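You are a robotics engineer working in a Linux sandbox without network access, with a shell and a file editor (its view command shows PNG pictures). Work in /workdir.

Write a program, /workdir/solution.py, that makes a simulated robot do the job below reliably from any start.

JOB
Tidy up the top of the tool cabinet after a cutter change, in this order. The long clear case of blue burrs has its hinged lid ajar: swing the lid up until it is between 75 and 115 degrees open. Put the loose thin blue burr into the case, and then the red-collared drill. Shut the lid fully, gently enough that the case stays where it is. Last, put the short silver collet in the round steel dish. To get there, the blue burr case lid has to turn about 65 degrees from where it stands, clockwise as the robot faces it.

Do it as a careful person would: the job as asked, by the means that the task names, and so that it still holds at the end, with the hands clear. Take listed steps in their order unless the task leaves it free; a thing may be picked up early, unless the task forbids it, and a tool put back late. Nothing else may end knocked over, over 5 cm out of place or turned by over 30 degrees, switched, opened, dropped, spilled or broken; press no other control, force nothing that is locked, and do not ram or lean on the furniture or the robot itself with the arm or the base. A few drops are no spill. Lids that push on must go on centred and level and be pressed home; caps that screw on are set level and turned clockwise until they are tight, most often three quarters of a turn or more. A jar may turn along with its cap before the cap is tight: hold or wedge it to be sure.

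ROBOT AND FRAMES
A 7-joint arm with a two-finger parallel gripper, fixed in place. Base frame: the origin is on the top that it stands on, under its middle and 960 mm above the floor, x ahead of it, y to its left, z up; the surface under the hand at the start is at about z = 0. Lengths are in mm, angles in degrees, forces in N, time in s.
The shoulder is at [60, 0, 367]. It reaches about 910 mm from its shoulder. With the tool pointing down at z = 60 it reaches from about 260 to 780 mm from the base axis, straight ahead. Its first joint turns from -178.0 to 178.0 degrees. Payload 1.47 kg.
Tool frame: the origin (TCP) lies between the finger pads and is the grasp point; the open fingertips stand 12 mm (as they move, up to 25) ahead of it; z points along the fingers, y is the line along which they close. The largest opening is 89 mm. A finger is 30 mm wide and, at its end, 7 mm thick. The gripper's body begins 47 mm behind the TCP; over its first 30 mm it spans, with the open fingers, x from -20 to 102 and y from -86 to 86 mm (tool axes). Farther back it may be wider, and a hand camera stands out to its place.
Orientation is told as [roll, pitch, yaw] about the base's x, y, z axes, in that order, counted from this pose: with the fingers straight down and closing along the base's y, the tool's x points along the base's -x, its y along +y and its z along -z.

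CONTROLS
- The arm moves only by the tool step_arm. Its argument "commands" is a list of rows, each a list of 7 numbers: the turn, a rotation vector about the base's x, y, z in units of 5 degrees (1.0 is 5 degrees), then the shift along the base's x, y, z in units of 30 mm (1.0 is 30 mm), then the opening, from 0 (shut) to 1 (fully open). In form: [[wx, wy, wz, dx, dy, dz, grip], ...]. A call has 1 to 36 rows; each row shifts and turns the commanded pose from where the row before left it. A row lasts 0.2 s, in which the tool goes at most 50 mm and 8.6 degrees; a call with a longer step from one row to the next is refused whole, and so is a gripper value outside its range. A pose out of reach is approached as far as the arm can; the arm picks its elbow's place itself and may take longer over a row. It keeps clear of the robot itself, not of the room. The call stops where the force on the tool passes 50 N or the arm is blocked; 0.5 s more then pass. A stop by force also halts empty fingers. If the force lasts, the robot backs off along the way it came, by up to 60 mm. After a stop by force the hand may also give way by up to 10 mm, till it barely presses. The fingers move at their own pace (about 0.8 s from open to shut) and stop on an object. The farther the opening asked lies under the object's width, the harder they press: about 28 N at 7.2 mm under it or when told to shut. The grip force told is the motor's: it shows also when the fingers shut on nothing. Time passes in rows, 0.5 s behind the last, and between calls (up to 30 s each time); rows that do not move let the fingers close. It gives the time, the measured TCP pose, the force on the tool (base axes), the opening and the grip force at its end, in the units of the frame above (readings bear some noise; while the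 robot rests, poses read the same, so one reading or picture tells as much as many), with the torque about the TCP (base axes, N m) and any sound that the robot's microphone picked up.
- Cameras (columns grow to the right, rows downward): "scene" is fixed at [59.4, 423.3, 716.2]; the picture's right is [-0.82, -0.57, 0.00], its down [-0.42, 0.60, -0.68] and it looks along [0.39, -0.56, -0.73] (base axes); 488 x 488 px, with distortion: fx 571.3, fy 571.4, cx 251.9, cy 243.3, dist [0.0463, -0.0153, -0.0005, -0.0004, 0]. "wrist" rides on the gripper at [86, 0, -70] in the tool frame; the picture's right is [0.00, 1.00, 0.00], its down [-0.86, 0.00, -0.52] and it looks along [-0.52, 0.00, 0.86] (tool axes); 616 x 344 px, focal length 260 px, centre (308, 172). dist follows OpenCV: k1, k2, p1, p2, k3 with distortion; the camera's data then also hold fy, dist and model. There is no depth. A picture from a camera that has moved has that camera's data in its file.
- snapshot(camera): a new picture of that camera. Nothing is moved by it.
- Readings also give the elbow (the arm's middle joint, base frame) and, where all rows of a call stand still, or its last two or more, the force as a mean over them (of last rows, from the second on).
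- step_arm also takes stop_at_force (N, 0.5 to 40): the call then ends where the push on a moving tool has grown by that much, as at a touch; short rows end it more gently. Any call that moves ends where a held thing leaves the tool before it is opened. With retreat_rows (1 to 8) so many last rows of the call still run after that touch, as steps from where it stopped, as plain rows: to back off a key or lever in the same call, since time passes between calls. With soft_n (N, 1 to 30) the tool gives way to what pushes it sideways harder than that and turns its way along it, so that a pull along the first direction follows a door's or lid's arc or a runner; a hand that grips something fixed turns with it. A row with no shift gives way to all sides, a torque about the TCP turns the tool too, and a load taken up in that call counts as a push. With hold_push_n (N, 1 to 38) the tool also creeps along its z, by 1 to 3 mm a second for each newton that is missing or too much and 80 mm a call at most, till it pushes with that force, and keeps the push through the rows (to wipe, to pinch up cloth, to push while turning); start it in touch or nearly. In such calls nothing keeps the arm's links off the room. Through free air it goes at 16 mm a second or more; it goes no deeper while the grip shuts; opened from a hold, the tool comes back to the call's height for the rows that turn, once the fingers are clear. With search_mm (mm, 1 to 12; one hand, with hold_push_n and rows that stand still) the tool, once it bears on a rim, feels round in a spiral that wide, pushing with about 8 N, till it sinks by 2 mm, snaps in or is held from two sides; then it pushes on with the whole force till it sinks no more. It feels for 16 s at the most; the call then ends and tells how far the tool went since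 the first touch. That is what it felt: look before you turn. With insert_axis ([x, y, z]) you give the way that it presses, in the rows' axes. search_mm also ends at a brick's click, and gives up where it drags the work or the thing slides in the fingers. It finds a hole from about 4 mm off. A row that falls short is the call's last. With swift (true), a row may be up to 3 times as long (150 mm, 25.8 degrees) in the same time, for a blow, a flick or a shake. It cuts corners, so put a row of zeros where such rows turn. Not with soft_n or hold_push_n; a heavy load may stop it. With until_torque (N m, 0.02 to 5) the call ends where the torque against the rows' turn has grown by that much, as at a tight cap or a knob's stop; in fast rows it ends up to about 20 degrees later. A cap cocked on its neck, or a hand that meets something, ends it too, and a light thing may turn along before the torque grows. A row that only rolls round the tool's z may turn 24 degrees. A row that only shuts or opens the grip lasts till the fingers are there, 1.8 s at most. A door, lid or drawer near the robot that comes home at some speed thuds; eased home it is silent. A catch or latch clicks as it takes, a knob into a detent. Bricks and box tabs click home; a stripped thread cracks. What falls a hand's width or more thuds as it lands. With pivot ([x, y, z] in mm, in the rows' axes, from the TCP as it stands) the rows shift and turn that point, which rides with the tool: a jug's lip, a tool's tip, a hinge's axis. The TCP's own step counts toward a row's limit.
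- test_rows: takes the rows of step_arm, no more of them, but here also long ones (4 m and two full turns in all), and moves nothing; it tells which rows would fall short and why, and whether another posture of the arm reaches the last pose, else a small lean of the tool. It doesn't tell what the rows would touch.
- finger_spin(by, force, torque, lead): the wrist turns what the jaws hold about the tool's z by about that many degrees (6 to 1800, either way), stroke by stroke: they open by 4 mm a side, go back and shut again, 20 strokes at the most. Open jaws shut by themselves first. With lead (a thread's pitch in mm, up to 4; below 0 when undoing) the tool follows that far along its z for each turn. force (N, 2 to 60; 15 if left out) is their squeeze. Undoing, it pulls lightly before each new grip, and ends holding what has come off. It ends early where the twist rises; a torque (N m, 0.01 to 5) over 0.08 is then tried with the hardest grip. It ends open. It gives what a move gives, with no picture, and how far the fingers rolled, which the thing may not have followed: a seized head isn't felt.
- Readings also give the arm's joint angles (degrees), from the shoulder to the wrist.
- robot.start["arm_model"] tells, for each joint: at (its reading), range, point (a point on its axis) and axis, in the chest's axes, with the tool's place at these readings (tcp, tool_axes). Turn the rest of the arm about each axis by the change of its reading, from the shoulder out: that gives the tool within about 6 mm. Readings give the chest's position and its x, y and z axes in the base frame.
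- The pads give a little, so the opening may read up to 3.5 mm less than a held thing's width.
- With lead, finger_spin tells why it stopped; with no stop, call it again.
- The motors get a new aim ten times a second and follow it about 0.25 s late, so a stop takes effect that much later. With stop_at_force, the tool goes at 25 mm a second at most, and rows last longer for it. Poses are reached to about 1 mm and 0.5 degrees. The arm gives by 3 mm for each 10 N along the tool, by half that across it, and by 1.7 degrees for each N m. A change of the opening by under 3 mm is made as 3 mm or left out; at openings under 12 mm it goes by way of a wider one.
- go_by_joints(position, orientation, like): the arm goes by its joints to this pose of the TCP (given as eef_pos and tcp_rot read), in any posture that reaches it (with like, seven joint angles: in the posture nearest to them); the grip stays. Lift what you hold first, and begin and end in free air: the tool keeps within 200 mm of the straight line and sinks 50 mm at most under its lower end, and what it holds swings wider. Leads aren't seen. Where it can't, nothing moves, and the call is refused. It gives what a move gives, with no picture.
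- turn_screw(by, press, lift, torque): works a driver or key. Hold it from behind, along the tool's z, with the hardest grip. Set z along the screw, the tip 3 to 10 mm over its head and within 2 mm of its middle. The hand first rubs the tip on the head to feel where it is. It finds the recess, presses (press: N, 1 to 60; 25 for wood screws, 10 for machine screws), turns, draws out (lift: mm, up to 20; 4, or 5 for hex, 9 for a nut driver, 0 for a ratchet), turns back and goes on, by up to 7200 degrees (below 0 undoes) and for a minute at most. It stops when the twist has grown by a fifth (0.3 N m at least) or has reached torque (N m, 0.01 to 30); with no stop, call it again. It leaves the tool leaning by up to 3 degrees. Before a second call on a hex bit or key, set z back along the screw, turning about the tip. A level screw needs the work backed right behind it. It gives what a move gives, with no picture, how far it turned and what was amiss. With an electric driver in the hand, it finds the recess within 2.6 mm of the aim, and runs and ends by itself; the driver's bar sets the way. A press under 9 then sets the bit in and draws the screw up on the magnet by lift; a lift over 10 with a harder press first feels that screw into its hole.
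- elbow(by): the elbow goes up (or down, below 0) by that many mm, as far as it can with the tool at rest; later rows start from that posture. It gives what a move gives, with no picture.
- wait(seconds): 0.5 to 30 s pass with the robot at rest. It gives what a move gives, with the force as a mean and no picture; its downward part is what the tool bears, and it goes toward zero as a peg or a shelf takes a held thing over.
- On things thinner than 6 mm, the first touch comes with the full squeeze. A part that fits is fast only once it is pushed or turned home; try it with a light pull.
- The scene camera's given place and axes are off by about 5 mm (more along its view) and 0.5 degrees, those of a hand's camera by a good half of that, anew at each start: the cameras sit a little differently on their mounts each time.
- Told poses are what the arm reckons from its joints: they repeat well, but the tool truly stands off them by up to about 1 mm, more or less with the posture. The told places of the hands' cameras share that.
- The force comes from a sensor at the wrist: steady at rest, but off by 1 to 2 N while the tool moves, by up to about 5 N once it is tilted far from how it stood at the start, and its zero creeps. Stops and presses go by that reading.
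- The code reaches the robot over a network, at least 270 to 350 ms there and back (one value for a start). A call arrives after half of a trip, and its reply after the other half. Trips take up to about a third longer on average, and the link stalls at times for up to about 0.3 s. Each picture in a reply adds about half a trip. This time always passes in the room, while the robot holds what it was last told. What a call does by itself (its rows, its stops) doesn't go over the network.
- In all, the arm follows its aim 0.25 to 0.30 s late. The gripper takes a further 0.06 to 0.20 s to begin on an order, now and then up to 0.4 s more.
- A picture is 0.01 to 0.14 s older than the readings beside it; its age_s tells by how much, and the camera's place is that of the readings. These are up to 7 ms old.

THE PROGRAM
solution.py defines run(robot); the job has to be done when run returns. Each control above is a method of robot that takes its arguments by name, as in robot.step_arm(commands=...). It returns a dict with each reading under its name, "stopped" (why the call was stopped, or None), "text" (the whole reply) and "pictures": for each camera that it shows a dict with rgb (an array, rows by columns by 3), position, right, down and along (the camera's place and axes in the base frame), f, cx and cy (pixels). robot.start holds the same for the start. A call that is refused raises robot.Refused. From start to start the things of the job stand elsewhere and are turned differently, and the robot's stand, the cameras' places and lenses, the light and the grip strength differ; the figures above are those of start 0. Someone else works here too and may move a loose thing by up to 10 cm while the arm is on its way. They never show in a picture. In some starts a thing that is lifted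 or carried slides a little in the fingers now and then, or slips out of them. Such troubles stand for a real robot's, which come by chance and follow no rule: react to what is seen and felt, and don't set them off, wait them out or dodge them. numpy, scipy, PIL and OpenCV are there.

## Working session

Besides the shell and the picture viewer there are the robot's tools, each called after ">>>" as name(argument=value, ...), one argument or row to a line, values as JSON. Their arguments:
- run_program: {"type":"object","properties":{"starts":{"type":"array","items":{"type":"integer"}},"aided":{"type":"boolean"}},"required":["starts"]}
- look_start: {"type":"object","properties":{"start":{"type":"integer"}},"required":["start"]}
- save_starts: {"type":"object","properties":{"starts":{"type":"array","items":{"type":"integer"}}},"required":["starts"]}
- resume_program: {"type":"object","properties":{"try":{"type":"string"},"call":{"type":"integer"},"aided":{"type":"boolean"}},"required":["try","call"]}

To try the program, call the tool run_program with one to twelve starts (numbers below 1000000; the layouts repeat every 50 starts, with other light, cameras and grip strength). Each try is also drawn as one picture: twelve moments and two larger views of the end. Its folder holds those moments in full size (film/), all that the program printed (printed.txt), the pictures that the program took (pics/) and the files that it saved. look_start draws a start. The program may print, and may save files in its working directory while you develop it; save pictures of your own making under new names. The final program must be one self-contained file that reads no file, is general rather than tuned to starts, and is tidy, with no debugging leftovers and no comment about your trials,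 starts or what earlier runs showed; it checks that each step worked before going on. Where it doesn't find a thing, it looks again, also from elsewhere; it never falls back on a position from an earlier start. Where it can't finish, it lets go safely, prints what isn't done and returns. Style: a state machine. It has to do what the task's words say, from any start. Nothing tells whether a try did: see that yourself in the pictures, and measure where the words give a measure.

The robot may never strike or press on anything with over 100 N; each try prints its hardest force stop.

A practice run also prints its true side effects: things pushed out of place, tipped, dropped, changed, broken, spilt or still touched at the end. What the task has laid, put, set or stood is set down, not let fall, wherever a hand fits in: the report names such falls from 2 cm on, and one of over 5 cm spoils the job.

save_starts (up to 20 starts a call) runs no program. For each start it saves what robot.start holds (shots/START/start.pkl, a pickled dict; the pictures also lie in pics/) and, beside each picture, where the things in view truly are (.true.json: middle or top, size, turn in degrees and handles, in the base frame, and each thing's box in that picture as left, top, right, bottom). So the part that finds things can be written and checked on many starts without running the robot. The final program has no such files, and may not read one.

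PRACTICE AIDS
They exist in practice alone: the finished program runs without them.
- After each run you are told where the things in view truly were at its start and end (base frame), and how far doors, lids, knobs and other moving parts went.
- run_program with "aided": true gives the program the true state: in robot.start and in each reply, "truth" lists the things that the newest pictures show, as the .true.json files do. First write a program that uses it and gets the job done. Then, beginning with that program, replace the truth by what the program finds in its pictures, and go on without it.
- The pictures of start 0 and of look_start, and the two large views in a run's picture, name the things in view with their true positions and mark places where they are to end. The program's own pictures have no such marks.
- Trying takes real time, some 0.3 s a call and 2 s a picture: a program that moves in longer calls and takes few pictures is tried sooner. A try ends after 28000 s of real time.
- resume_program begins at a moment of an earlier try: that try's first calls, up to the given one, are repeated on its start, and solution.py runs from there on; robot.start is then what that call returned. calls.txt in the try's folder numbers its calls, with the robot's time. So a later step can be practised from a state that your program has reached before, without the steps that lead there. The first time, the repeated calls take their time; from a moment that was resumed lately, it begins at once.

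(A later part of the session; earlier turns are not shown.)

View /tmp/m_scene.png

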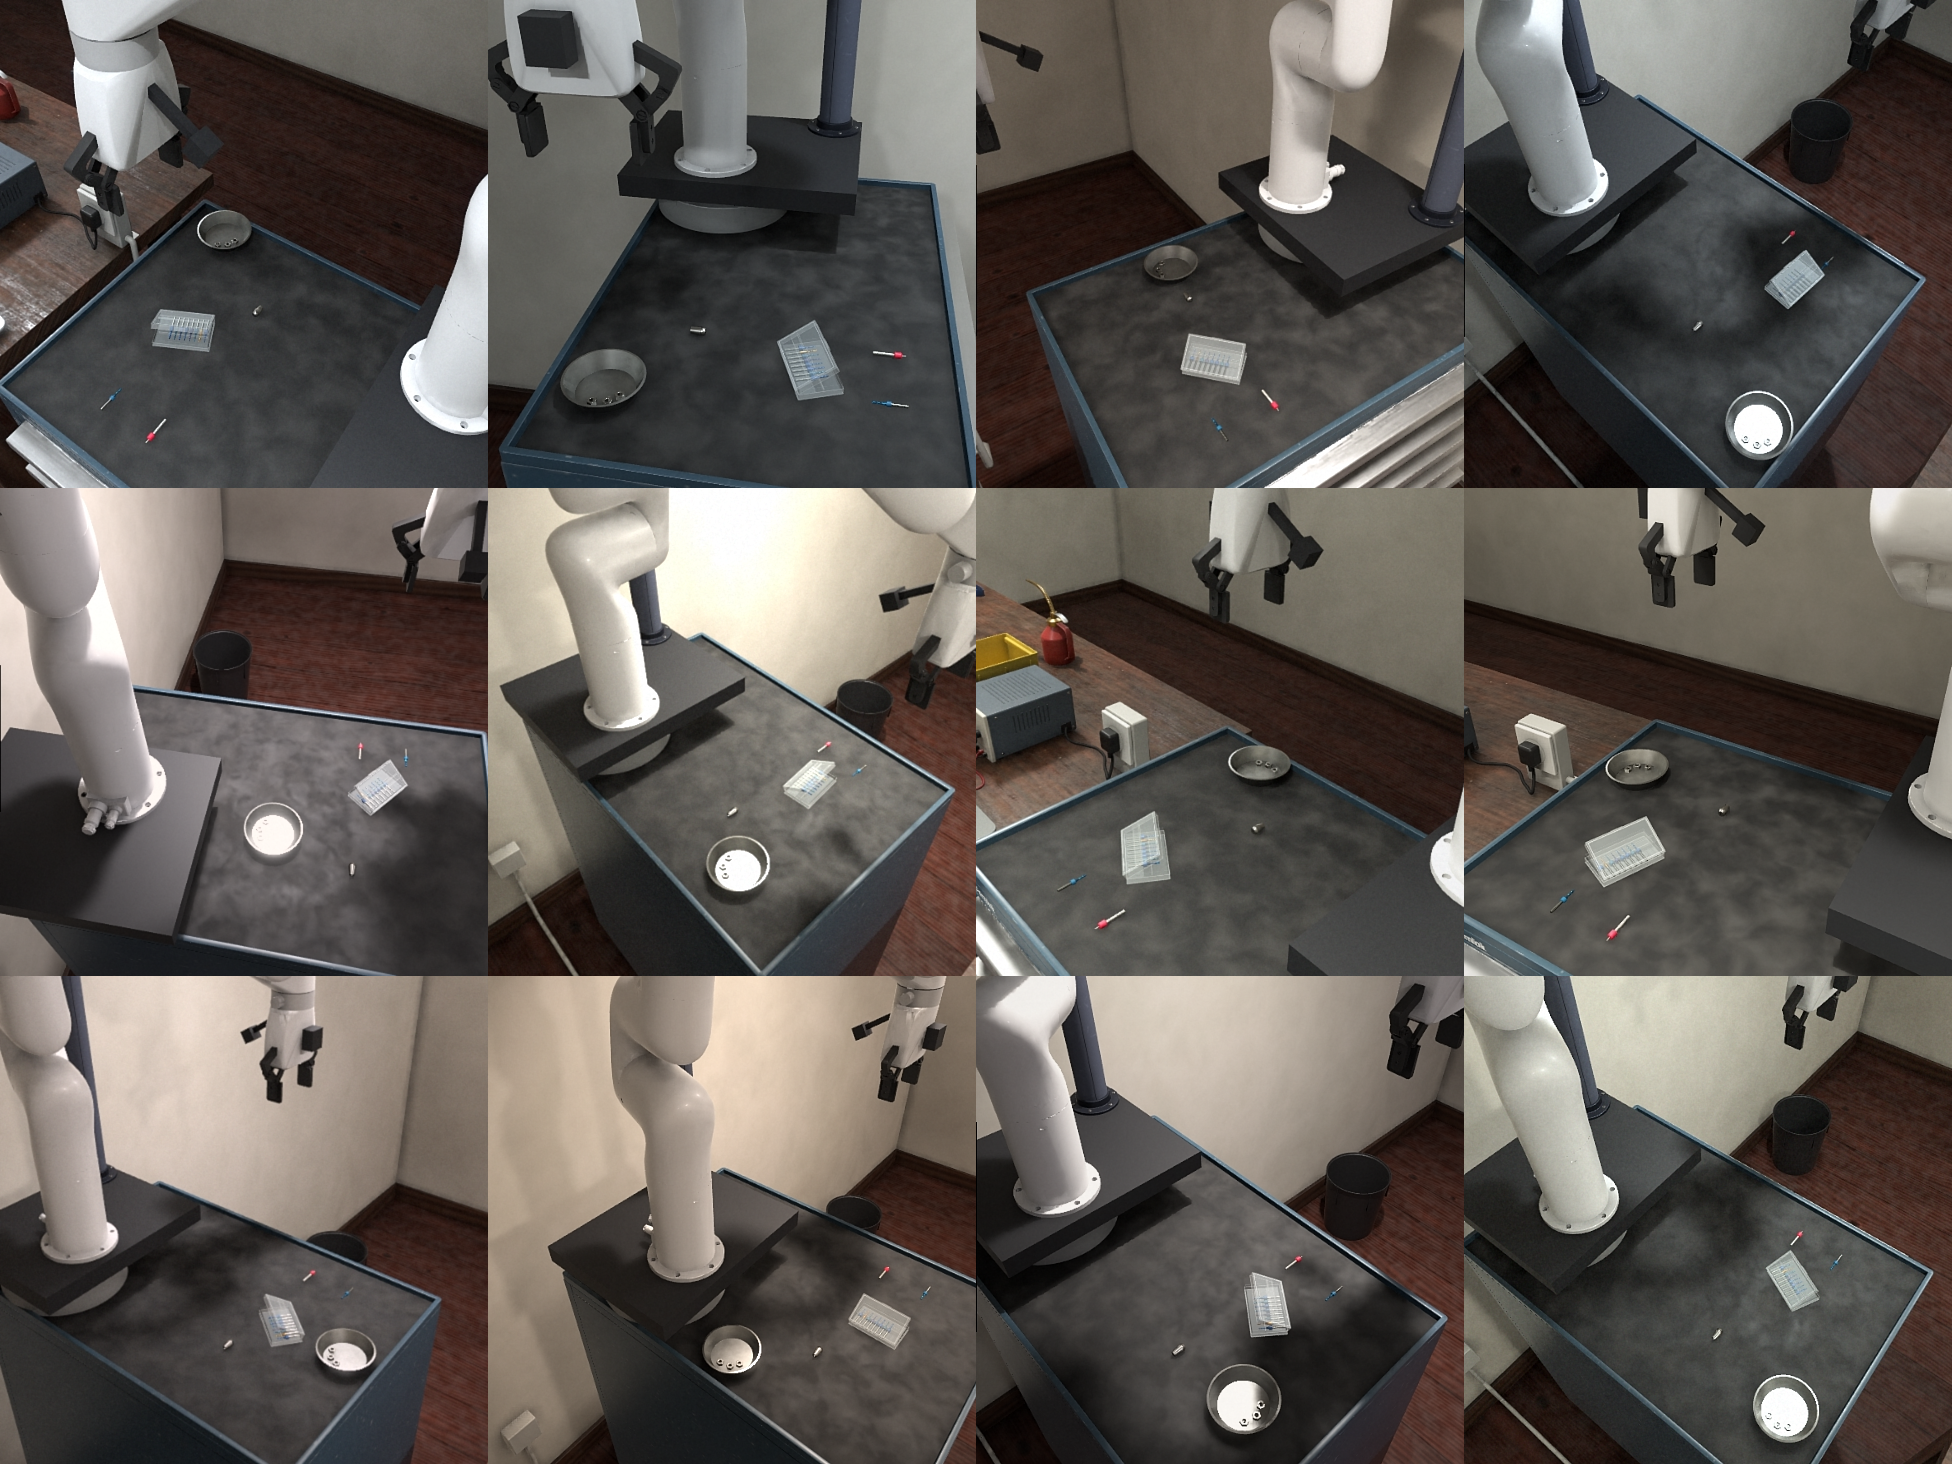

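View /tmp/m_wrist.png

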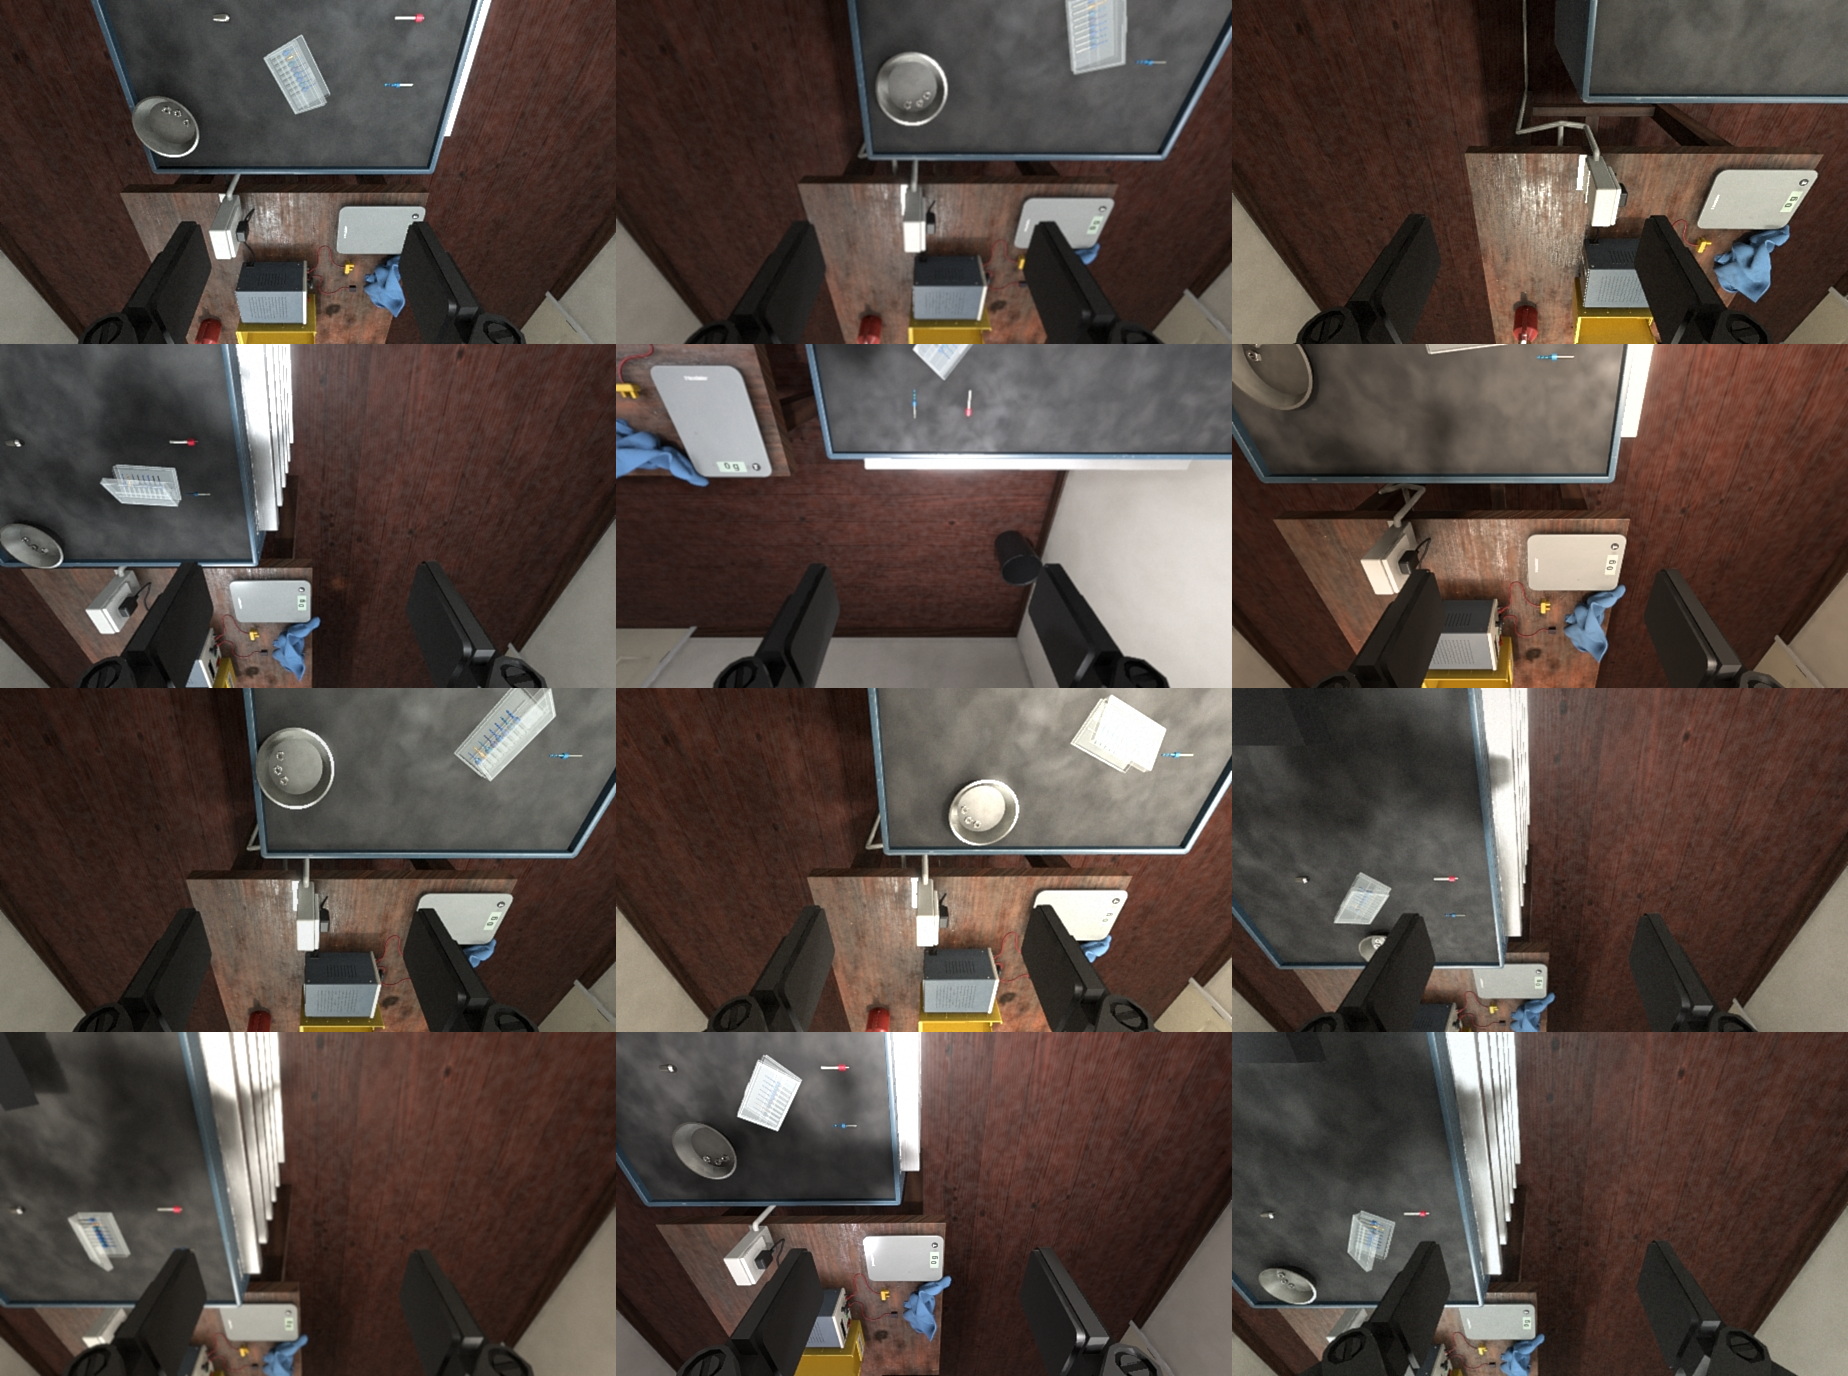

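>>> save_starts(
  starts=[20,21,22,23,24,25,26,27,28,29,30,31,32,33,34,35,36,37,38,39],
)

```text
shots/20: start.pkl, pics/000_scene.true.json, pics/000_wrist.true.json
shots/21: start.pkl, pics/000_scene.true.json, pics/000_wrist.true.json
shots/22: start.pkl, pics/000_scene.true.json, pics/000_wrist.true.json
shots/23: start.pkl, pics/000_scene.true.json, pics/000_wrist.true.json
shots/24: start.pkl, pics/000_scene.true.json, pics/000_wrist.true.json
shots/25: start.pkl, pics/000_scene.true.json, pics/000_wrist.true.json
shots/26: start.pkl, pics/000_scene.true.json, pics/000_wrist.true.json
shots/27: start.pkl, pics/000_scene.true.json, pics/000_wrist.true.json
shots/28: start.pkl, pics/000_scene.true.json, pics/000_wrist.true.json
shots/29: start.pkl, pics/000_scene.true.json, pics/000_wrist.true.json
shots/30: start.pkl, pics/000_scene.true.json, pics/000_wrist.true.json
shots/31: start.pkl, pics/000_scene.true.json, pics/000_wrist.true.json
shots/32: start.pkl, pics/000_scene.true.json, pics/000_wrist.true.json
shots/33: start.pkl, pics/000_scene.true.json, pics/000_wrist.true.json
shots/34: start.pkl, pics/000_scene.true.json, pics/000_wrist.true.json
shots/35: start.pkl, pics/000_scene.true.json, pics/000_wrist.true.json
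shots/36: start.pkl, pics/000_scene.true.json, pics/000_wrist.true.json
shots/37: start.pkl, pics/000_scene.true.json, pics/000_wrist.true.json
shots/38: start.pkl, pics/000_scene.true.json, pics/000_wrist.true.json
shots/39: start.pkl, pics/000_scene.true.json, pics/000_wrist.true.json
```

```bash
cd /workdir; cat > tbl.py <<'E'
import json,sys,pickle,numpy as np
def truth(i):
    T={}
    for c in ('scene','wrist'):
        for t in json.load(open(f'shots/{i}/pics/000_{c}.true.json'))['things']:
            T.setdefault(t['name'],t)
    return T
if __name__=='__main__':
  for i in map(int,sys.argv[1:]):
    T=truth(i)
    s=pickle.load(open(f'shots/{i}/start.pkl','rb'))
    f=lambda n:(tuple(int(v) for v in T[n]['centre'][:2])+(int(T[n].get('yaw',0)),)) if n in T else None
    print(i,'eef',[int(v) for v in s['eef_pos']],'case',f('blue burr case'),'burr',f('2.1 mm blue burr'),'drill',f('red-collared drill'),'collet',f('spare collet'),'dish',f('screw dish'),T['blue burr case lid']['now'],'J',[int(v) for v in s['joint angles']], [int(v) for v in s['chest position']])
E
python3 tbl.py $(seq 0 39)
```

```text
0 eef [437, 92, 300] case (417, 83, 28) burr (430, 220, 180) drill (350, 220, 180) collet (350, -11, 180) dish (487, -110, -12) 29.9 J [88, -37, -65, 133, -36, 68, -136] [0, 0, 367]
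1 eef [462, -22, 295] case (393, 181, 21) burr (430, 270, 180) drill (350, 270, 180) collet (350, 39, 180) dish (463, -39, -128) 29.9 J [86, 59, -109, 128, 54, 84, 133] [0, 0, 367]
2 eef [507, -164, 274] case (332, 177, 135) burr (380, 270, 180) drill (300, 270, 180) collet (300, 39, 180) dish (290, -38, 179) 29.9 J [2, 5, -22, 120, 2, 54, 158] [0, 0, 367]
3 eef [338, 390, 290] case (412, 152, 86) burr (430, 220, 180) drill (350, 220, 180) collet (350, -11, 180) dish (518, -67, 151) 29.9 J [49, 4, 5, 118, 0, 57, -125] [0, 0, 367]
4 eef [300, -411, 342] case (189, -381, -40) burr (270, -430, 90) drill (270, -350, 90) collet (39, -350, 90) dish (79, -223, -71) 29.9 J [-60, 0, 0, 113, 0, 65, 120] [0, 0, 367]
5 eef [468, 256, 255] case (347, 178, -84) burr (380, 270, 180) drill (300, 270, 180) collet (300, 39, 180) dish (383, -24, 66) 29.9 J [7, 7, 25, 120, -4, 52, -144] [0, 0, 367]
6 eef [461, -41, 266] case (406, 179, 147) burr (430, 270, 180) drill (350, 270, 180) collet (350, 39, 180) dish (444, -57, 122) 29.9 J [79, -43, -75, 133, -45, 68, -150] [0, 0, 367]
7 eef [460, -47, 276] case (410, 181, -114) burr (430, 270, 180) drill (350, 270, 180) collet (350, 39, 180) dish (502, 31, 157) 29.9 J [-94, -51, 73, 131, 50, 75, 133] [0, 0, 367]
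8 eef [193, 416, 280] case (388, 127, 141) burr (430, 270, 180) drill (350, 270, 180) collet (350, 39, 180) dish (509, 131, 70) 29.9 J [66, -3, 6, 128, 0, 54, -108] [0, 0, 367]
9 eef [177, 475, 264] case (350, 149, 0) burr (380, 270, 180) drill (300, 270, 180) collet (300, 39, 180) dish (197, -49, 149) 29.9 J [69, 7, 6, 118, -1, 54, -102] [0, 0, 366]
10 eef [411, 341, 340] case (383, 123, 142) burr (430, 220, 180) drill (350, 220, 180) collet (350, -11, 180) dish (465, 1, -152) 29.9 J [37, 3, 7, 110, 0, 65, -135] [0, 0, 367]
11 eef [211, 415, 268] case (395, 137, -27) burr (430, 220, 180) drill (350, 220, -180) collet (350, -11, -180) dish (497, -43, 123) 29.9 J [64, -1, 5, 128, 0, 52, -110] [0, 0, 367]
12 eef [234, 310, 266] case (421, 178, -117) burr (430, 270, 180) drill (350, 270, 180) collet (350, 39, 180) dish (515, -31, -140) 29.9 J [53, -17, 7, 145, 2, 52, -121] [0, 0, 367]
13 eef [414, -205, 322] case (323, -173, 174) burr (460, -78, 135) drill (403, -21, 135) collet (240, -185, 135) dish (109, -191, 20) 29.9 J [-38, -11, 7, 129, 1, 61, 148] [0, 0, 366]
14 eef [416, 200, 320] case (373, 186, -18) burr (380, 270, 180) drill (300, 270, 180) collet (300, 39, 180) dish (466, 5, 82) 29.9 J [58, -12, -27, 129, -6, 61, -145] [0, 0, 366]
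15 eef [359, 130, 318] case (402, 205, -177) burr (430, 270, 180) drill (350, 270, 180) collet (350, 39, 180) dish (456, 64, 126) 29.9 J [56, -31, -28, 144, -16, 65, -141] [0, 0, 367]
16 eef [459, 56, 328] case (398, 180, -141) burr (430, 270, 180) drill (350, 270, 180) collet (350, 39, 180) dish (261, 42, 81) 29.9 J [88, -41, -66, 127, -38, 75, -139] [0, 0, 366]
17 eef [455, 278, 289] case (411, 195, -93) burr (430, 270, 180) drill (350, 270, 180) collet (350, 39, 180) dish (494, 77, 10) 29.9 J [18, 5, 17, 117, -1, 57, -143] [0, 0, 367]
18 eef [258, -279, 294] case (363, -203, 112) burr (495, -113, 135) drill (438, -57, 135) collet (275, -220, 135) dish (131, -199, -142) 29.9 J [-59, -22, 4, 144, 1, 58, 123] [0, 0, 367]
19 eef [461, -36, 298] case (405, 125, -121) burr (430, 220, 180) drill (350, 220, 180) collet (350, -11, 180) dish (389, -111, -73) 29.9 J [83, 60, -109, 128, 54, 85, 131] [0, 0, 367]
20 eef [392, 308, 304] case (201, 385, -115) burr (113, 495, -135) drill (56, 438, -135) collet (220, 275, -135) dish (283, 455, -44) 29.9 J [37, -1, 5, 122, 0, 59, -137] [0, 0, 367]
21 eef [460, 46, 270] case (357, 135, 145) burr (380, 270, 180) drill (300, 270, 180) collet (300, 39, 180) dish (466, 0, 53) 29.9 J [85, -31, -72, 134, -34, 61, -146] [0, 0, 367]
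22 eef [332, 268, 313] case (392, 159, -163) burr (430, 270, 180) drill (350, 270, 180) collet (350, 39, 180) dish (514, 116, 151) 29.9 J [39, -16, 5, 135, 1, 60, -136] [0, 0, 366]
23 eef [458, 61, 265] case (332, -233, -164) burr (460, -148, 135) drill (403, -92, 135) collet (240, -255, 135) dish (326, -405, 18) 29.9 J [86, -29, -72, 134, -33, 59, -145] [0, 0, 367]
24 eef [528, 80, 243] case (400, 173, -94) burr (430, 270, 180) drill (350, 270, -180) collet (350, 39, -180) dish (520, 115, 163) 29.9 J [-65, 39, 85, 120, -45, 64, -138] [0, 0, 367]
25 eef [474, -190, 309] case (388, 135, 151) burr (430, 270, 180) drill (350, 270, 180) collet (350, 39, 180) dish (317, -45, -74) 29.9 J [-26, -1, 2, 121, 0, 59, 155] [0, 0, 367]
26 eef [440, -147, 293] case (340, 74, -162) burr (380, 220, 180) drill (300, 220, 180) collet (300, -11, 180) dish (463, 153, 146) 29.9 J [-48, -10, 26, 132, 5, 56, 154] [0, 0, 366]
27 eef [355, 129, 332] case (399, 180, 42) burr (430, 270, 180) drill (350, 270, 180) collet (350, 39, 180) dish (494, 21, -25) 29.9 J [56, -33, -27, 142, -16, 68, -141] [0, 0, 367]
28 eef [410, 213, 321] case (394, 122, -153) burr (430, 270, 180) drill (350, 270, 180) collet (350, 39, 180) dish (297, -40, 96) 29.9 J [55, -11, -22, 129, -5, 61, -144] [0, 0, 367]
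29 eef [444, 130, 337] case (394, 120, 30) burr (430, 270, 180) drill (350, 270, 180) collet (350, 39, 180) dish (484, 11, -2) 29.9 J [95, -34, -64, 126, -32, 73, -133] [0, 0, 366]
30 eef [236, 339, 250] case (410, 150, -90) burr (430, 270, 180) drill (350, 270, 180) collet (350, 39, 180) dish (305, 141, 133) 29.9 J [55, -10, 7, 141, 1, 48, -118] [0, 0, 366]
31 eef [422, -189, 317] case (345, 112, -143) burr (380, 270, 180) drill (300, 270, 180) collet (300, 39, 180) dish (370, -49, -71) 29.9 J [-39, -11, 11, 130, 2, 60, 150] [0, 0, 366]
32 eef [158, 374, 241] case (360, 150, -90) burr (380, 270, 180) drill (300, 270, 180) collet (300, 39, 180) dish (448, -11, 136) 29.9 J [69, -8, 6, 141, 1, 47, -105] [0, 0, 367]
33 eef [516, -133, 263] case (344, 110, 73) burr (380, 270, 180) drill (300, 270, 180) collet (300, 39, 180) dish (439, -42, -174) 29.9 J [59, 47, -91, 117, 50, 72, 127] [0, 0, 367]
34 eef [219, 416, 323] case (364, 199, -67) burr (380, 270, 180) drill (300, 270, 180) collet (300, 39, 180) dish (269, -59, 69) 29.9 J [62, -4, 6, 122, 0, 62, -111] [0, 0, 366]
35 eef [461, 39, 281] case (411, 34, 76) burr (430, 170, 180) drill (350, 170, 180) collet (350, -61, 180) dish (251, -82, -39) 29.9 J [84, -34, -71, 132, -36, 64, -145] [0, 0, 366]
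36 eef [353, 387, 285] case (292, 268, -175) burr (254, 354, -135) drill (198, 297, -135) collet (361, 134, -135) dish (349, 23, -90) 29.9 J [47, 5, 5, 117, 0, 57, -126] [0, 0, 367]
37 eef [427, 319, 341] case (345, 110, 117) burr (380, 270, 180) drill (300, 270, 180) collet (300, 39, 180) dish (463, -21, 142) 29.9 J [33, 2, 7, 111, 0, 65, -138] [0, 0, 367]
38 eef [461, 32, 285] case (357, 127, 31) burr (380, 270, 180) drill (300, 270, 180) collet (300, 39, 180) dish (464, -21, 24) 29.9 J [83, -35, -70, 132, -36, 65, -146] [0, 0, 367]
39 eef [155, 321, 307] case (401, 189, 101) burr (430, 270, 180) drill (350, 270, 180) collet (350, 39, 180) dish (502, 9, -73) 29.9 J [66, -25, 6, 144, 3, 60, -109] [0, 0, 367]
```

```bash
mkdir -p /workdir/dev; cd /workdir; cat > dev/base.py <<'E'
import numpy as np, cv2, pickle, json
from scipy.spatial.transform import Rotation as Rot
R0=np.diag([-1.,1.,-1.])
def rot_of(rpy): return Rot.from_euler('xyz',rpy,degrees=True).as_matrix()@R0
def rpy_of(R): return Rot.from_matrix(R@R0).as_euler('xyz',degrees=True)
def rz(a): return Rot.from_euler('z',a,degrees=True).as_matrix()
def tool(yaw,pitch=0,roll=0): return rz(yaw)@Rot.from_euler('y',pitch,degrees=True).as_matrix()@Rot.from_euler('x',roll,degrees=True).as_matrix()@R0
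CAM=np.array([86.,0,-70])
class Arm:
    def __init__(s,robot):
        s.r=robot; s.last=robot.start; s.grip=min(1,robot.start['finger_gap']/88.8); s.n=0
        s.cp=s.p.copy(); s.cR=s.R.copy()
    @property
    def p(s): return np.array(s.last['eef_pos'],float)
    @property
    def R(s): return rot_of(s.last['tcp_rot'])
    def rows(s,p,R,grip,v=45,w=8,p0=None,R0_=None):
        p0=s.cp if p0 is None else p0; R0_=s.cR if R0_ is None else R0_
        d=np.array(p,float)-p0; rv=Rot.from_matrix(R@R0_.T).as_rotvec(degrees=True)
        n=int(max(1,np.ceil(np.linalg.norm(d)/v),np.ceil(np.linalg.norm(rv)/w)))
        return [[*map(float,rv/n/5),*map(float,d/n/30),float(grip)]]*n
    def go(s,p=None,R=None,grip=None,v=45,w=8,hold=0,**k):
        p=s.cp if p is None else np.array(p,float); R=s.cR if R is None else R
        if grip is not None: s.grip=grip
        rows=s.rows(p,R,s.grip,v,w)+[[0]*6+[float(s.grip)]]*hold
        for i in range(0,len(rows),36):
            s.last=s.r.step_arm(commands=rows[i:i+36],**k)
            if s.last['stopped']: break
        if s.last['stopped']: s.cp,s.cR=s.p.copy(),s.R.copy()
        else: s.cp,s.cR=p.copy(),R.copy()
        L=s.last
        print('go',np.round(p,1),np.round(rpy_of(R),1),'->',L['eef_pos'],L['tcp_rot'],'F',L['wrist_force'],'gap',L['finger_gap'],L['gripper_force'],'J',L['joint angles'],'stop',L['stopped'],'t',L['clock'],list(L['pictures']))
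        return L
    def shot(s,name=None,cam='wrist'):
        L=s.r.snapshot(camera=cam)
        if name: pickle.dump(L,open(f'{name}.pkl','wb'))
        return L
def truth(L): return {t['name']:t for t in (L['truth']['things'] if isinstance(L['truth'],dict) else L['truth'])}
E
cat > dev/e1.py <<'E'
def run(robot):
    a=Arm(robot)
    T=truth(robot.start)
    c=np.array(T['blue burr case']['centre']); yaw=T['blue burr case']['yaw']
    def view(name,yw,pitch,tgt,dist):
        R=tool(yw,pitch)
        al=R@np.array([-0.516,0,0.856])
        cam=np.array(tgt)-al*dist
        p=cam-R@CAM
        L=a.go(p,R,hold=1)
        if name=='v0': print(L['text'])
        L=a.shot(name)
        if name=='v0': print(L['text'],L.keys())
    view('v0',yaw,31,c,200)
    view('v1',yaw,31,c,150)
    view('v2',yaw,0,c+[0,0,10],165)
    view('v3',yaw-90,0,c+[0,0,10],165)
    view('v4',yaw-90,-15,c+[0,0,10],200)
    view('v5',yaw,-15,c+[0,0,10],200)
    view('v6',0,31,T['2.1 mm blue burr']['centre'],140)
    view('v7',0,31,T['red-collared drill']['centre'],140)
    view('v8',0,31,T['spare collet']['centre'],140)
    a.go([380,-60,100],tool(0))
    a.go(grip=0,hold=6)
    a.shot('v9')
    L=a.go([380,-60,10],v=10,stop_at_force=3); print(L['text'])
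    L=a.go(a.p+[0,0,10],hold=3)
    for g in (0.1,0.2,0.3,0.5,0.75,1.0):
        a.go([380,-60,32],grip=g,hold=5)
        L=a.go([380,-60,5],v=2,stop_at_force=3)
    print(L['text'])
    a.go([380,-60,100])
E
cat dev/base.py dev/e1.py > solution.py
```

```text
(no output)
```

>>> run_program(
  starts=[0],
  aided=true,
)

```text
start 0: the program ran to its end; ended at 63 s after 36 calls; force stops 0; side effects: blue case was pushed out of place; picture: runs/003_start0/film.png
truly, at the start (base frame, mm): blue burr case lid middle [420.0, 77.0, 28.0], turned to 29.9 degrees (shut 0.0, open 175.0); 2.1 mm blue burr middle [430.0, 220.0, 1.0], turned 180.0 degrees; blue burr case middle [417.0, 83.0, 7.0], turned 28.0 degrees; red-collared drill middle [350.0, 220.0, 3.0], turned 180.0 degrees; spare collet middle [350.0, -11.0, 5.0], turned 180.0 degrees; screw dish middle [487.0, -110.0, 11.0], turned -12.0 degrees; 1.8 mm blue burr middle [435.0, 88.0, 7.0], turned 28.0 degrees; 1.7 mm blue burr middle [429.0, 84.0, 7.0], turned 28.0 degrees; 1.6 mm blue burr middle [422.0, 81.0, 7.0], turned 28.0 degrees; 1.5 mm blue burr middle [416.0, 78.0, 7.0], turned 28.0 degrees; 1.4 mm blue burr middle [409.0, 74.0, 7.0], turned 28.0 degrees; 1.2 mm blue burr middle [403.0, 71.0, 7.0], turned 28.0 degrees; collared gold burr middle [396.0, 67.0, 7.0], turned 28.0 degrees; 1.0 mm blue burr middle [390.0, 64.0, 7.0], turned 28.0 degrees; spare nut middle [484.0, -87.0, 4.0], turned 8.0 degrees; spare nut middle [470.0, -96.0, 4.0], turned -12.0 degrees
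truly, at the end (base frame, mm): blue burr case lid middle [440.0, 26.0, 28.0], turned to 29.3 degrees (shut 0.0, open 175.0); 2.1 mm blue burr middle [430.0, 220.0, 1.0], turned 180.0 degrees; blue burr case middle [434.0, 28.0, 7.0], turned 70.0 degrees; red-collared drill middle [350.0, 220.0, 3.0], turned 180.0 degrees; spare collet middle [350.0, -11.0, 5.0], turned 180.0 degrees; screw dish middle [487.0, -110.0, 11.0], turned -12.0 degrees; 1.0 mm blue burr middle [419.0, -1.0, 7.0], turned 70.0 degrees; collared gold burr middle [422.0, 5.0, 7.0], turned 70.0 degrees; 1.2 mm blue burr middle [426.0, 12.0, 7.0], turned 68.0 degrees; 1.4 mm blue burr middle [430.0, 18.0, 7.0], turned 69.0 degrees; 1.5 mm blue burr middle [433.0, 25.0, 7.0], turned 69.0 degrees; spare nut middle [470.0, -96.0, 4.0], turned -12.0 degrees; spare nut middle [465.0, -111.0, 4.0], turned 28.0 degrees; 1.6 mm blue burr middle [436.0, 32.0, 7.0], turned 68.0 degrees; spare nut middle [484.0, -87.0, 4.0], turned 8.0 degrees; 1.7 mm blue burr middle [439.0, 38.0, 7.0], turned 68.0 degrees
truly, parts that move: blue burr case lid turns from 0 (shut) to 175 (open) degrees: 29.9 at the start, 29.3 to 29.9 on the way, 29.3 at the end; top tool cabinet drawer slides from 0 (shut) to 375 (open) mm: 0 at the start, 0 to 0 on the way, 0 at the end; second tool cabinet drawer slides from 0 (shut) to 375 (open) mm: 0 at the start, 0 to 0 on the way, 0 at the end
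 0.4] gap 26.8 0.1 J [119.6, -32.9, -144.5, 147.4, -75.6, 19.1, -134.8] stop stopped in row 6: the force on the tool changed by as much as was asked; the commanded pose now lies on the row's line, as far along as the tool got t 47.4 []
go [380. -60.  32.] [0.  0.1 0.2] -> [379.9, -60.1, 31.7] [0.0, 0.1, 0.2] F [0.0, 0.1, -0.7] gap 44.8 0.1 J [118.2, -31.6, -142.8, 148.3, -73.2, 19.4, -136.7] stop None t 49.4 []
go [380. -60.   5.] [0.  0.1 0.2] -> [379.7, -59.8, 23.7] [0.0, 0.1, 0.2] F [-0.2, 0.0, 0.1] gap 44.8 0.4 J [119.5, -33.4, -144.4, 147.2, -76.4, 19.3, -134.1] stop stopped in row 6: the force on the tool changed by as much as was asked; the commanded pose now lies on the row's line, as far along as the tool got t 51.5 []
go [380. -60.  32.] [0.  0.1 0.2] -> [380.0, -60.1, 31.3] [0.0, 0.1, 0.2] F [0.0, 0.6, -0.6] gap 66.8 0.1 J [117.9, -31.8, -142.5, 148.2, -73.7, 19.6, -136.3] stop None t 53.6 []
go [380. -60.   5.] [0.  0.1 0.2] -> [380.4, -59.9, 19.4] [0.0, 0.1, 0.1] F [-0.8, -0.2, 1.6] gap 66.8 0.1 J [119.6, -34.6, -144.6, 146.5, -78.1, 19.7, -132.8] stop stopped in row 9: the force on the tool changed by as much as was asked; the commanded pose now lies on the row's line, as far along as the tool got t 56.1 []
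go [380. -60.  32.] [-0.   0.1  0.1] -> [379.4, -60.2, 31.5] [0.0, 0.1, 0.1] F [-0.1, 0.0, -0.1] gap 88.8 0.0 J [117.1, -32.1, -141.8, 148.2, -74.2, 20.0, -136.1] stop None t 58.2 []
go [380. -60.   5.] [-0.   0.1  0.1] -> [380.0, -60.2, 12.3] [0.0, 0.1, 0.1] F [0.1, -0.5, 0.8] gap 88.8 0.1 J [119.7, -36.5, -145.2, 145.6, -81.1, 20.1, -130.7] stop stopped in row 13: the force on the tool changed by as much as was asked; the commanded pose now lies on the row's line, as far along as the tool got t 61.6 []
clock: 61.6
eef_pos: [380.0, -60.2, 12.3]
tcp_rot: [0.0, 0.1, 0.1]
wrist_force: [0.1, -0.5, 0.8]
moment: [0.03, 0.01, -0.01]
finger_gap: 88.8
gripper_force: 0.1
joint angles: [119.7, -36.5, -145.2, 145.6, -81.1, 20.1, -130.7]
elbow: [190.0, -167.0, 576.9]
joints allow a turn about the tool's z of: [330.0, -40.0]
chest position: [-0.1, 0.2, 367.1]
chest axes: [[1.0, 0.0, 0.0], [0.0, 1.0, 0.0], [0.0, 0.0, 1.0]]
stopped in row 13: the force on the tool changed by as much as was asked; the commanded pose now lies on the row's line, as far along as the tool got
go [380. -60. 100.] [-0.   0.1  0.1] -> [379.9, -59.6, 100.0] [-0.1, -0.1, 0.1] F [-0.3, -0.1, -0.4] gap 88.8 0.0 J [94.3, -17.7, -114.0, 155.7, -45.2, 23.1, -158.1] stop None t 62.8 []
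```

```bash
cd /workdir/runs/003_start0; ls . pics film; cat printed.txt | cut -c1-260; cat calls.txt | cut -c1-200 | head -20
```

```text
.:
calls.txt
film
film.png
pics
printed.txt
solution.py
v0.pkl
v1.pkl
v2.pkl
v3.pkl
v4.pkl
v5.pkl
v6.pkl
v7.pkl
v8.pkl
v9.pkl

film:
00_0s.png
01_6s.png
02_12s.png
03_19s.png
04_26s.png
05_34s.png
06_34s.png
07_39s.png
08_45s.png
09_51s.png
10_58s.png
11_63s.png

pics:
000_scene.json
000_scene.png
000_wrist.json
000_wrist.png
002_wrist.json
002_wrist.png
004_wrist.json
004_wrist.png
007_wrist.json
007_wrist.png
009_wrist.json
009_wrist.png
012_wrist.json
012_wrist.png
014_wrist.json
014_wrist.png
017_wrist.json
017_wrist.png
019_wrist.json
019_wrist.png
021_wrist.json
021_wrist.png
025_wrist.json
025_wrist.png
go [450.  100.5 102.6] [ 0. 31. 28.] -> [449.1, 100.9, 102.4] [0.0, 31.1, 28.0] F [-0.2, -0.2, -0.2] gap 88.8 0.1 J [146.9, -53.1, -121.6, 109.4, -44.4, 82.0, -158.6] stop None t 2.1 []
clock: 2.1
eef_pos: [449.1, 100.9, 102.4]
tcp_rot: [0.0, 31.1, 28.0]
wrist_force: [-0.2, -0.2, -0.2]
moment: [0.01, -0.01, 0.0]
finger_gap: 88.8
gripper_force: 0.1
joint angles: [146.9, -53.1, -121.6, 109.4, -44.4, 82.0, -158.6]
elbow: [295.0, -99.0, 521.0]
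joints allow a turn about the tool's z of: [350.0, -20.0]
chest position: [-0.1, 0.2, 367.1]
chest axes: [[1.0, 0.0001, 0.0], [-0.0001, 1.0, 0.0], [0.0, 0.0, 1.0]]
taken dict_keys(['stopped', 'text', 'taken', 'truth', 'pictures'])
go [450.1 100.6  52.6] [ 0. 31. 28.] -> [449.4, 100.6, 52.6] [0.0, 31.0, 28.0] F [-0.1, -0.3, -0.5] gap 88.8 0.1 J [149.3, -59.1, -125.6, 108.0, -49.2, 78.6, -156.8] stop None t 4.1 []
go [417.8  83.4  88.2] [ 0.  0. 28.] -> [417.5, 83.7, 88.3] [-0.1, 0.1, 28.1] F [0.1, 0.2, -0.2] gap 88.8 0.2 J [118.1, -39.4, -113.1, 144.1, -66.9, 39.6, -147.8] stop None t 6.4 []
go [417.4  82.2  88.2] [  0.   0. -62.] -> [417.3, 82.4, 88.0] [-0.2, 0.1, -62.1] F [0.1, 0.1, -0.2] gap 88.8 0.1 J [128.4, -27.7, -123.4, 145.8, -53.3, 29.0, -66.5] stop None t 10.3 []
go [396.9 120.8 110.3] [ -0. -15. -62.] -> [396.1, 121.4, 110.1] [0.1, -14.9, -61.8] F [-0.7, 0.2, 0.3] gap 88.8 0.0 J [142.3, -17.3, -120.8, 148.3, -58.5, 35.3, -45.7] stop None t 12.3 []
go [379.2  62.9 110.3] [  0. -15.  28.] -> [379.2, 63.5, 110.5] [0.0, -15.3, 28.1] F [-0.5, 0.1, 0.2] gap 88.8 0.2 J [113.2, -13.2, -122.9, 160.5, -79.0, 1.5, -140.7] stop None t 16.2 []
go [467.5 220.   36.6] [ 0. 31.  0.] -> [467.1, 220.3, 36.5] [-0.1, 31.2, -0.1] F [0.5, -0.2, -0.6] gap 88.8 0.0 J [163.6, -63.8, -131.8, 95.5, -32.5, 70.5, -136.0] stop None t 19.1 []
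go [387.5 220.   38.6] [ 0. 31.  0.] -> [386.6, 219.8, 38.4] [-0.1, 31.1, -0.1] F [0.4, 0.0, -0.7] gap 88.8 0.1 J [158.1, -56.7, -129.7, 115.0, -32.9, 60.3, -130.5] stop None t 21.1 []
go [387.5 -11.   40.6] [ 0. 31.  0.] -> [386.6, -11.2, 40.0] [0.0, 31.1, -0.1] F [0.5, 0.1, -1.0] gap 88.8 0.1 J [130.8, -46.2, -134.1, 125.7, -38.6, 61.5, -152.6] stop None t 23.8 []
go [380. -60. 100.] [0. 0. 0.] -> [379.1, -58.3, 99.4] [0.1, 0.2, 0.3] F [0.1, 0.2, -0.4] gap 88.8 0.0 J [95.4, -17.2, -114.6, 155.7, -43.6, 23.0, -159.3] stop None t 25.9 []
go [380. -60. 100.] [0. 0. 0.] -> [379.6, -60.0, 99.5] [0.1, 0.2, 0.2] F [0.0, -0.1, -0.2] gap 0.0 21.6 J [95.3, -17.4, -114.8, 155.6, -43.6, 23.1, -159.5] stop None t 29.0 []
go [380. -60.  10.] [0. 0. 0.] -> [379.6, -60.1, 24.4] [0.1, 0.2, 0.2] F [-0.6, -0.2, 1.6] gap 0.0 22.1 J [121.1, -32.5, -145.9, 147.5, -74.7, 18.2, -135.4] stop stopped in row 9: the force on the tool changed by as much as was asked; the commanded pose now li
clock: 33.7
eef_pos: [379.6, -60.1, 24.4]
tcp_rot: [0.1, 0.2, 0.2]
wrist_force: [-0.6, -0.2, 1.6]
moment: [-0.02, 0.03, -0.02]
finger_gap: 0.0
gripper_force: 22.1
joint angles: [121.1, -32.5, -145.9, 147.5, -74.7, 18.2, -135.4]
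elbow: [186.1, -150.8, 591.0]
joints allow a turn about the tool's z of: [340.0, -40.0]
chest position: [-0.1, 0.2, 367.1]
chest axes: [[1.0, 0.0, 0.0], [0.0, 1.0, 0.0], [0.0, 0.0, 1.0]]
stopped in row 9: the force on the tool changed by as much as was asked; the commanded pose now lies on the row's line, as far along as the tool got
go [379.6 -60.1  34.4] [0.1 0.2 0.2] -> [379.4, -60.0, 34.1] [0.1, 0.2, 0.2] F [0.1, -0.1, -0.3] gap 0.0 21.8 J [119.0, -30.5, -143.3, 148.8, -71.3, 18.7, -138.2] stop None t 35.4 []
go [380. -60.  32.] [0.1 0.2 0.2] -> [379.4, -60.0, 32.0] [0.1, 0.2, 0.2] F [0.3, -0.1, -0.3] gap 10.0 0.0 J [119.4, -31.0, -143.8, 148.5, -72.1, 18.6, -137.5] stop None t 37.4 []
go [380. -60.   5.] [0.1 0.2 0.2] -> [379.9, -59.6, 25.0] [0.1, 0.1, 0.2] F [0.1, 0.2, -0.2] gap 4.0 0.1 J [120.6, -32.6, -145.3, 147.5, -75.0, 18.5, -135.1] stop stopped in row 6: the force on the tool changed by as much as was asked; the commanded pose now l
go [380. -60.  32.] [0.1 0.1 0.2] -> [379.3, -60.0, 32.2] [0.1, 0.1, 0.2] F [-0.1, -0.1, -0.5] gap 17.6 0.0 J [118.9, -31.1, -143.5, 148.5, -72.6, 18.8, -137.2] stop None t 41.4 []
go [380. -60.   5.] [0.1 0.1 0.2] -> [379.7, -59.9, 25.3] [0.1, 0.1, 0.2] F [-0.3, -0.4, 0.3] gap 17.6 0.0 J [120.0, -32.7, -144.8, 147.5, -75.3, 18.8, -134.9] stop stopped in row 6: the force on the tool changed by as much as was asked; the commanded pose now
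go [380. -60.  32.] [0.1 0.1 0.2] -> [380.4, -60.2, 31.7] [0.1, 0.1, 0.2] F [-0.1, -0.2, -0.4] gap 26.8 0.1 J [118.6, -31.5, -143.1, 148.3, -72.9, 19.1, -136.9] stop None t 45.5 []
go [380. -60.   5.] [0.1 0.1 0.2] -> [379.9, -60.0, 25.0] [0.0, 0.1, 0.2] F [-0.1, -0.2, 0.4] gap 26.8 0.1 J [119.6, -32.9, -144.5, 147.4, -75.6, 19.1, -134.8] stop stopped in row 6: the force on the tool changed by as much as was asked; the commanded pose now
go [380. -60.  32.] [0.  0.1 0.2] -> [379.9, -60.1, 31.7] [0.0, 0.1, 0.2] F [0.0, 0.1, -0.7] gap 44.8 0.1 J [118.2, -31.6, -142.8, 148.3, -73.2, 19.4, -136.7] stop None t 49.4 []
go [380. -60.   5.] [0.  0.1 0.2] -> [379.7, -59.8, 23.7] [0.0, 0.1, 0.2] F [-0.2, 0.0, 0.1] gap 44.8 0.4 J [119.5, -33.4, -144.4, 147.2, -76.4, 19.3, -134.1] stop stopped in row 6: the force on the tool changed by as much as was asked; the commanded pose now 
go [380. -60.  32.] [0.  0.1 0.2] -> [380.0, -60.1, 31.3] [0.0, 0.1, 0.2] F [0.0, 0.6, -0.6] gap 66.8 0.1 J [117.9, -31.8, -142.5, 148.2, -73.7, 19.6, -136.3] stop None t 53.6 []
go [380. -60.   5.] [0.  0.1 0.2] -> [380.4, -59.9, 19.4] [0.0, 0.1, 0.1] F [-0.8, -0.2, 1.6] gap 66.8 0.1 J [119.6, -34.6, -144.6, 146.5, -78.1, 19.7, -132.8] stop stopped in row 9: the force on the tool changed by as much as was asked; the commanded pose now
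go [380. -60.  32.] [-0.   0.1  0.1] -> [379.4, -60.2, 31.5] [0.0, 0.1, 0.1] F [-0.1, 0.0, -0.1] gap 88.8 0.0 J [117.1, -32.1, -141.8, 148.2, -74.2, 20.0, -136.1] stop None t 58.2 []
go [380. -60.   5.] [-0.   0.1  0.1] -> [380.0, -60.2, 12.3] [0.0, 0.1, 0.1] F [0.1, -0.5, 0.8] gap 88.8 0.1 J [119.7, -36.5, -145.2, 145.6, -81.1, 20.1, -130.7] stop stopped in row 13: the force on the tool changed by as much as was asked; the commanded pose 
clock: 61.6
eef_pos: [380.0, -60.2, 12.3]
tcp_rot: [0.0, 0.1, 0.1]
wrist_force: [0.1, -0.5, 0.8]
moment: [0.03, 0.01, -0.01]
finger_gap: 88.8
gripper_force: 0.1
joint angles: [119.7, -36.5, -145.2, 145.6, -81.1, 20.1, -130.7]
elbow: [190.0, -167.0, 576.9]
joints allow a turn about the tool's z of: [330.0, -40.0]
chest position: [-0.1, 0.2, 367.1]
chest axes: [[1.0, 0.0, 0.0], [0.0, 1.0, 0.0], [0.0, 0.0, 1.0]]
stopped in row 13: the force on the tool changed by as much as was asked; the commanded pose now lies on the row's line, as far along as the tool got
go [380. -60. 100.] [-0.   0.1  0.1] -> [379.9, -59.6, 100.0] [-0.1, -0.1, 0.1] F [-0.3, -0.1, -0.4] gap 88.8 0.0 J [94.3, -17.7, -114.0, 155.7, -45.2, 23.1, -158.1] stop None t 62.8 []
1 2.1 s step_arm
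2 2.5 s snapshot
3 4.1 s step_arm
4 4.4 s snapshot
5 6.4 s step_arm
6 6.7 s snapshot
7 10.3 s step_arm
8 10.7 s snapshot
9 12.3 s step_arm
10 12.6 s snapshot
11 16.2 s step_arm
12 16.5 s snapshot
13 19.1 s step_arm
14 19.4 s snapshot
15 21.1 s step_arm
16 21.3 s snapshot
17 23.8 s step_arm
18 24.1 s snapshot
19 25.9 s step_arm
20 29.0 s step_arm
```

View /workdir/runs/003_start0/film.png

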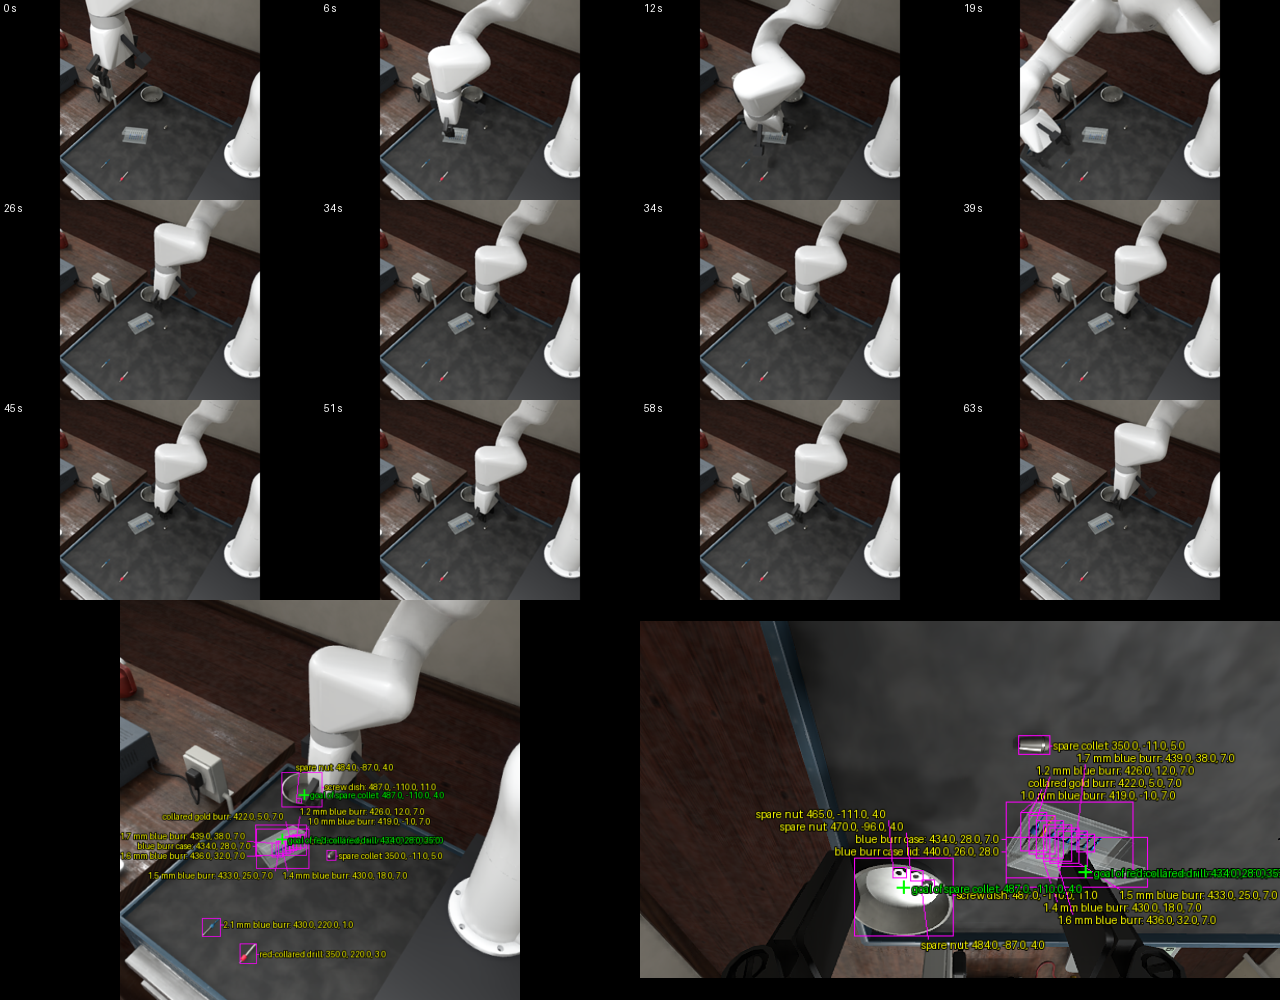

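```bash
cd /workdir/runs/003_start0; python3 - <<'E'
import pickle,cv2,numpy as np
ims=[]
for i in range(10):
    L=pickle.load(open(f'v{i}.pkl','rb')); ims.append(L['pictures']['wrist']['rgb'][...,::-1])
up=lambda i,s=3:cv2.resize(i,None,fx=s,fy=s,interpolation=cv2.INTER_CUBIC)
cv2.imwrite('/tmp/a.png',np.vstack([np.hstack([up(ims[k][60:290,200:416],3) for k in r]) for r in ((0,1,2),(3,4,5))]))
cv2.imwrite('/tmp/b.png',np.vstack([np.hstack([up(ims[k][130:214,250:366],5) for k in (6,7,8)]),cv2.resize(ims[9],(1740,972))]))
E
```

```text
(no output)
```

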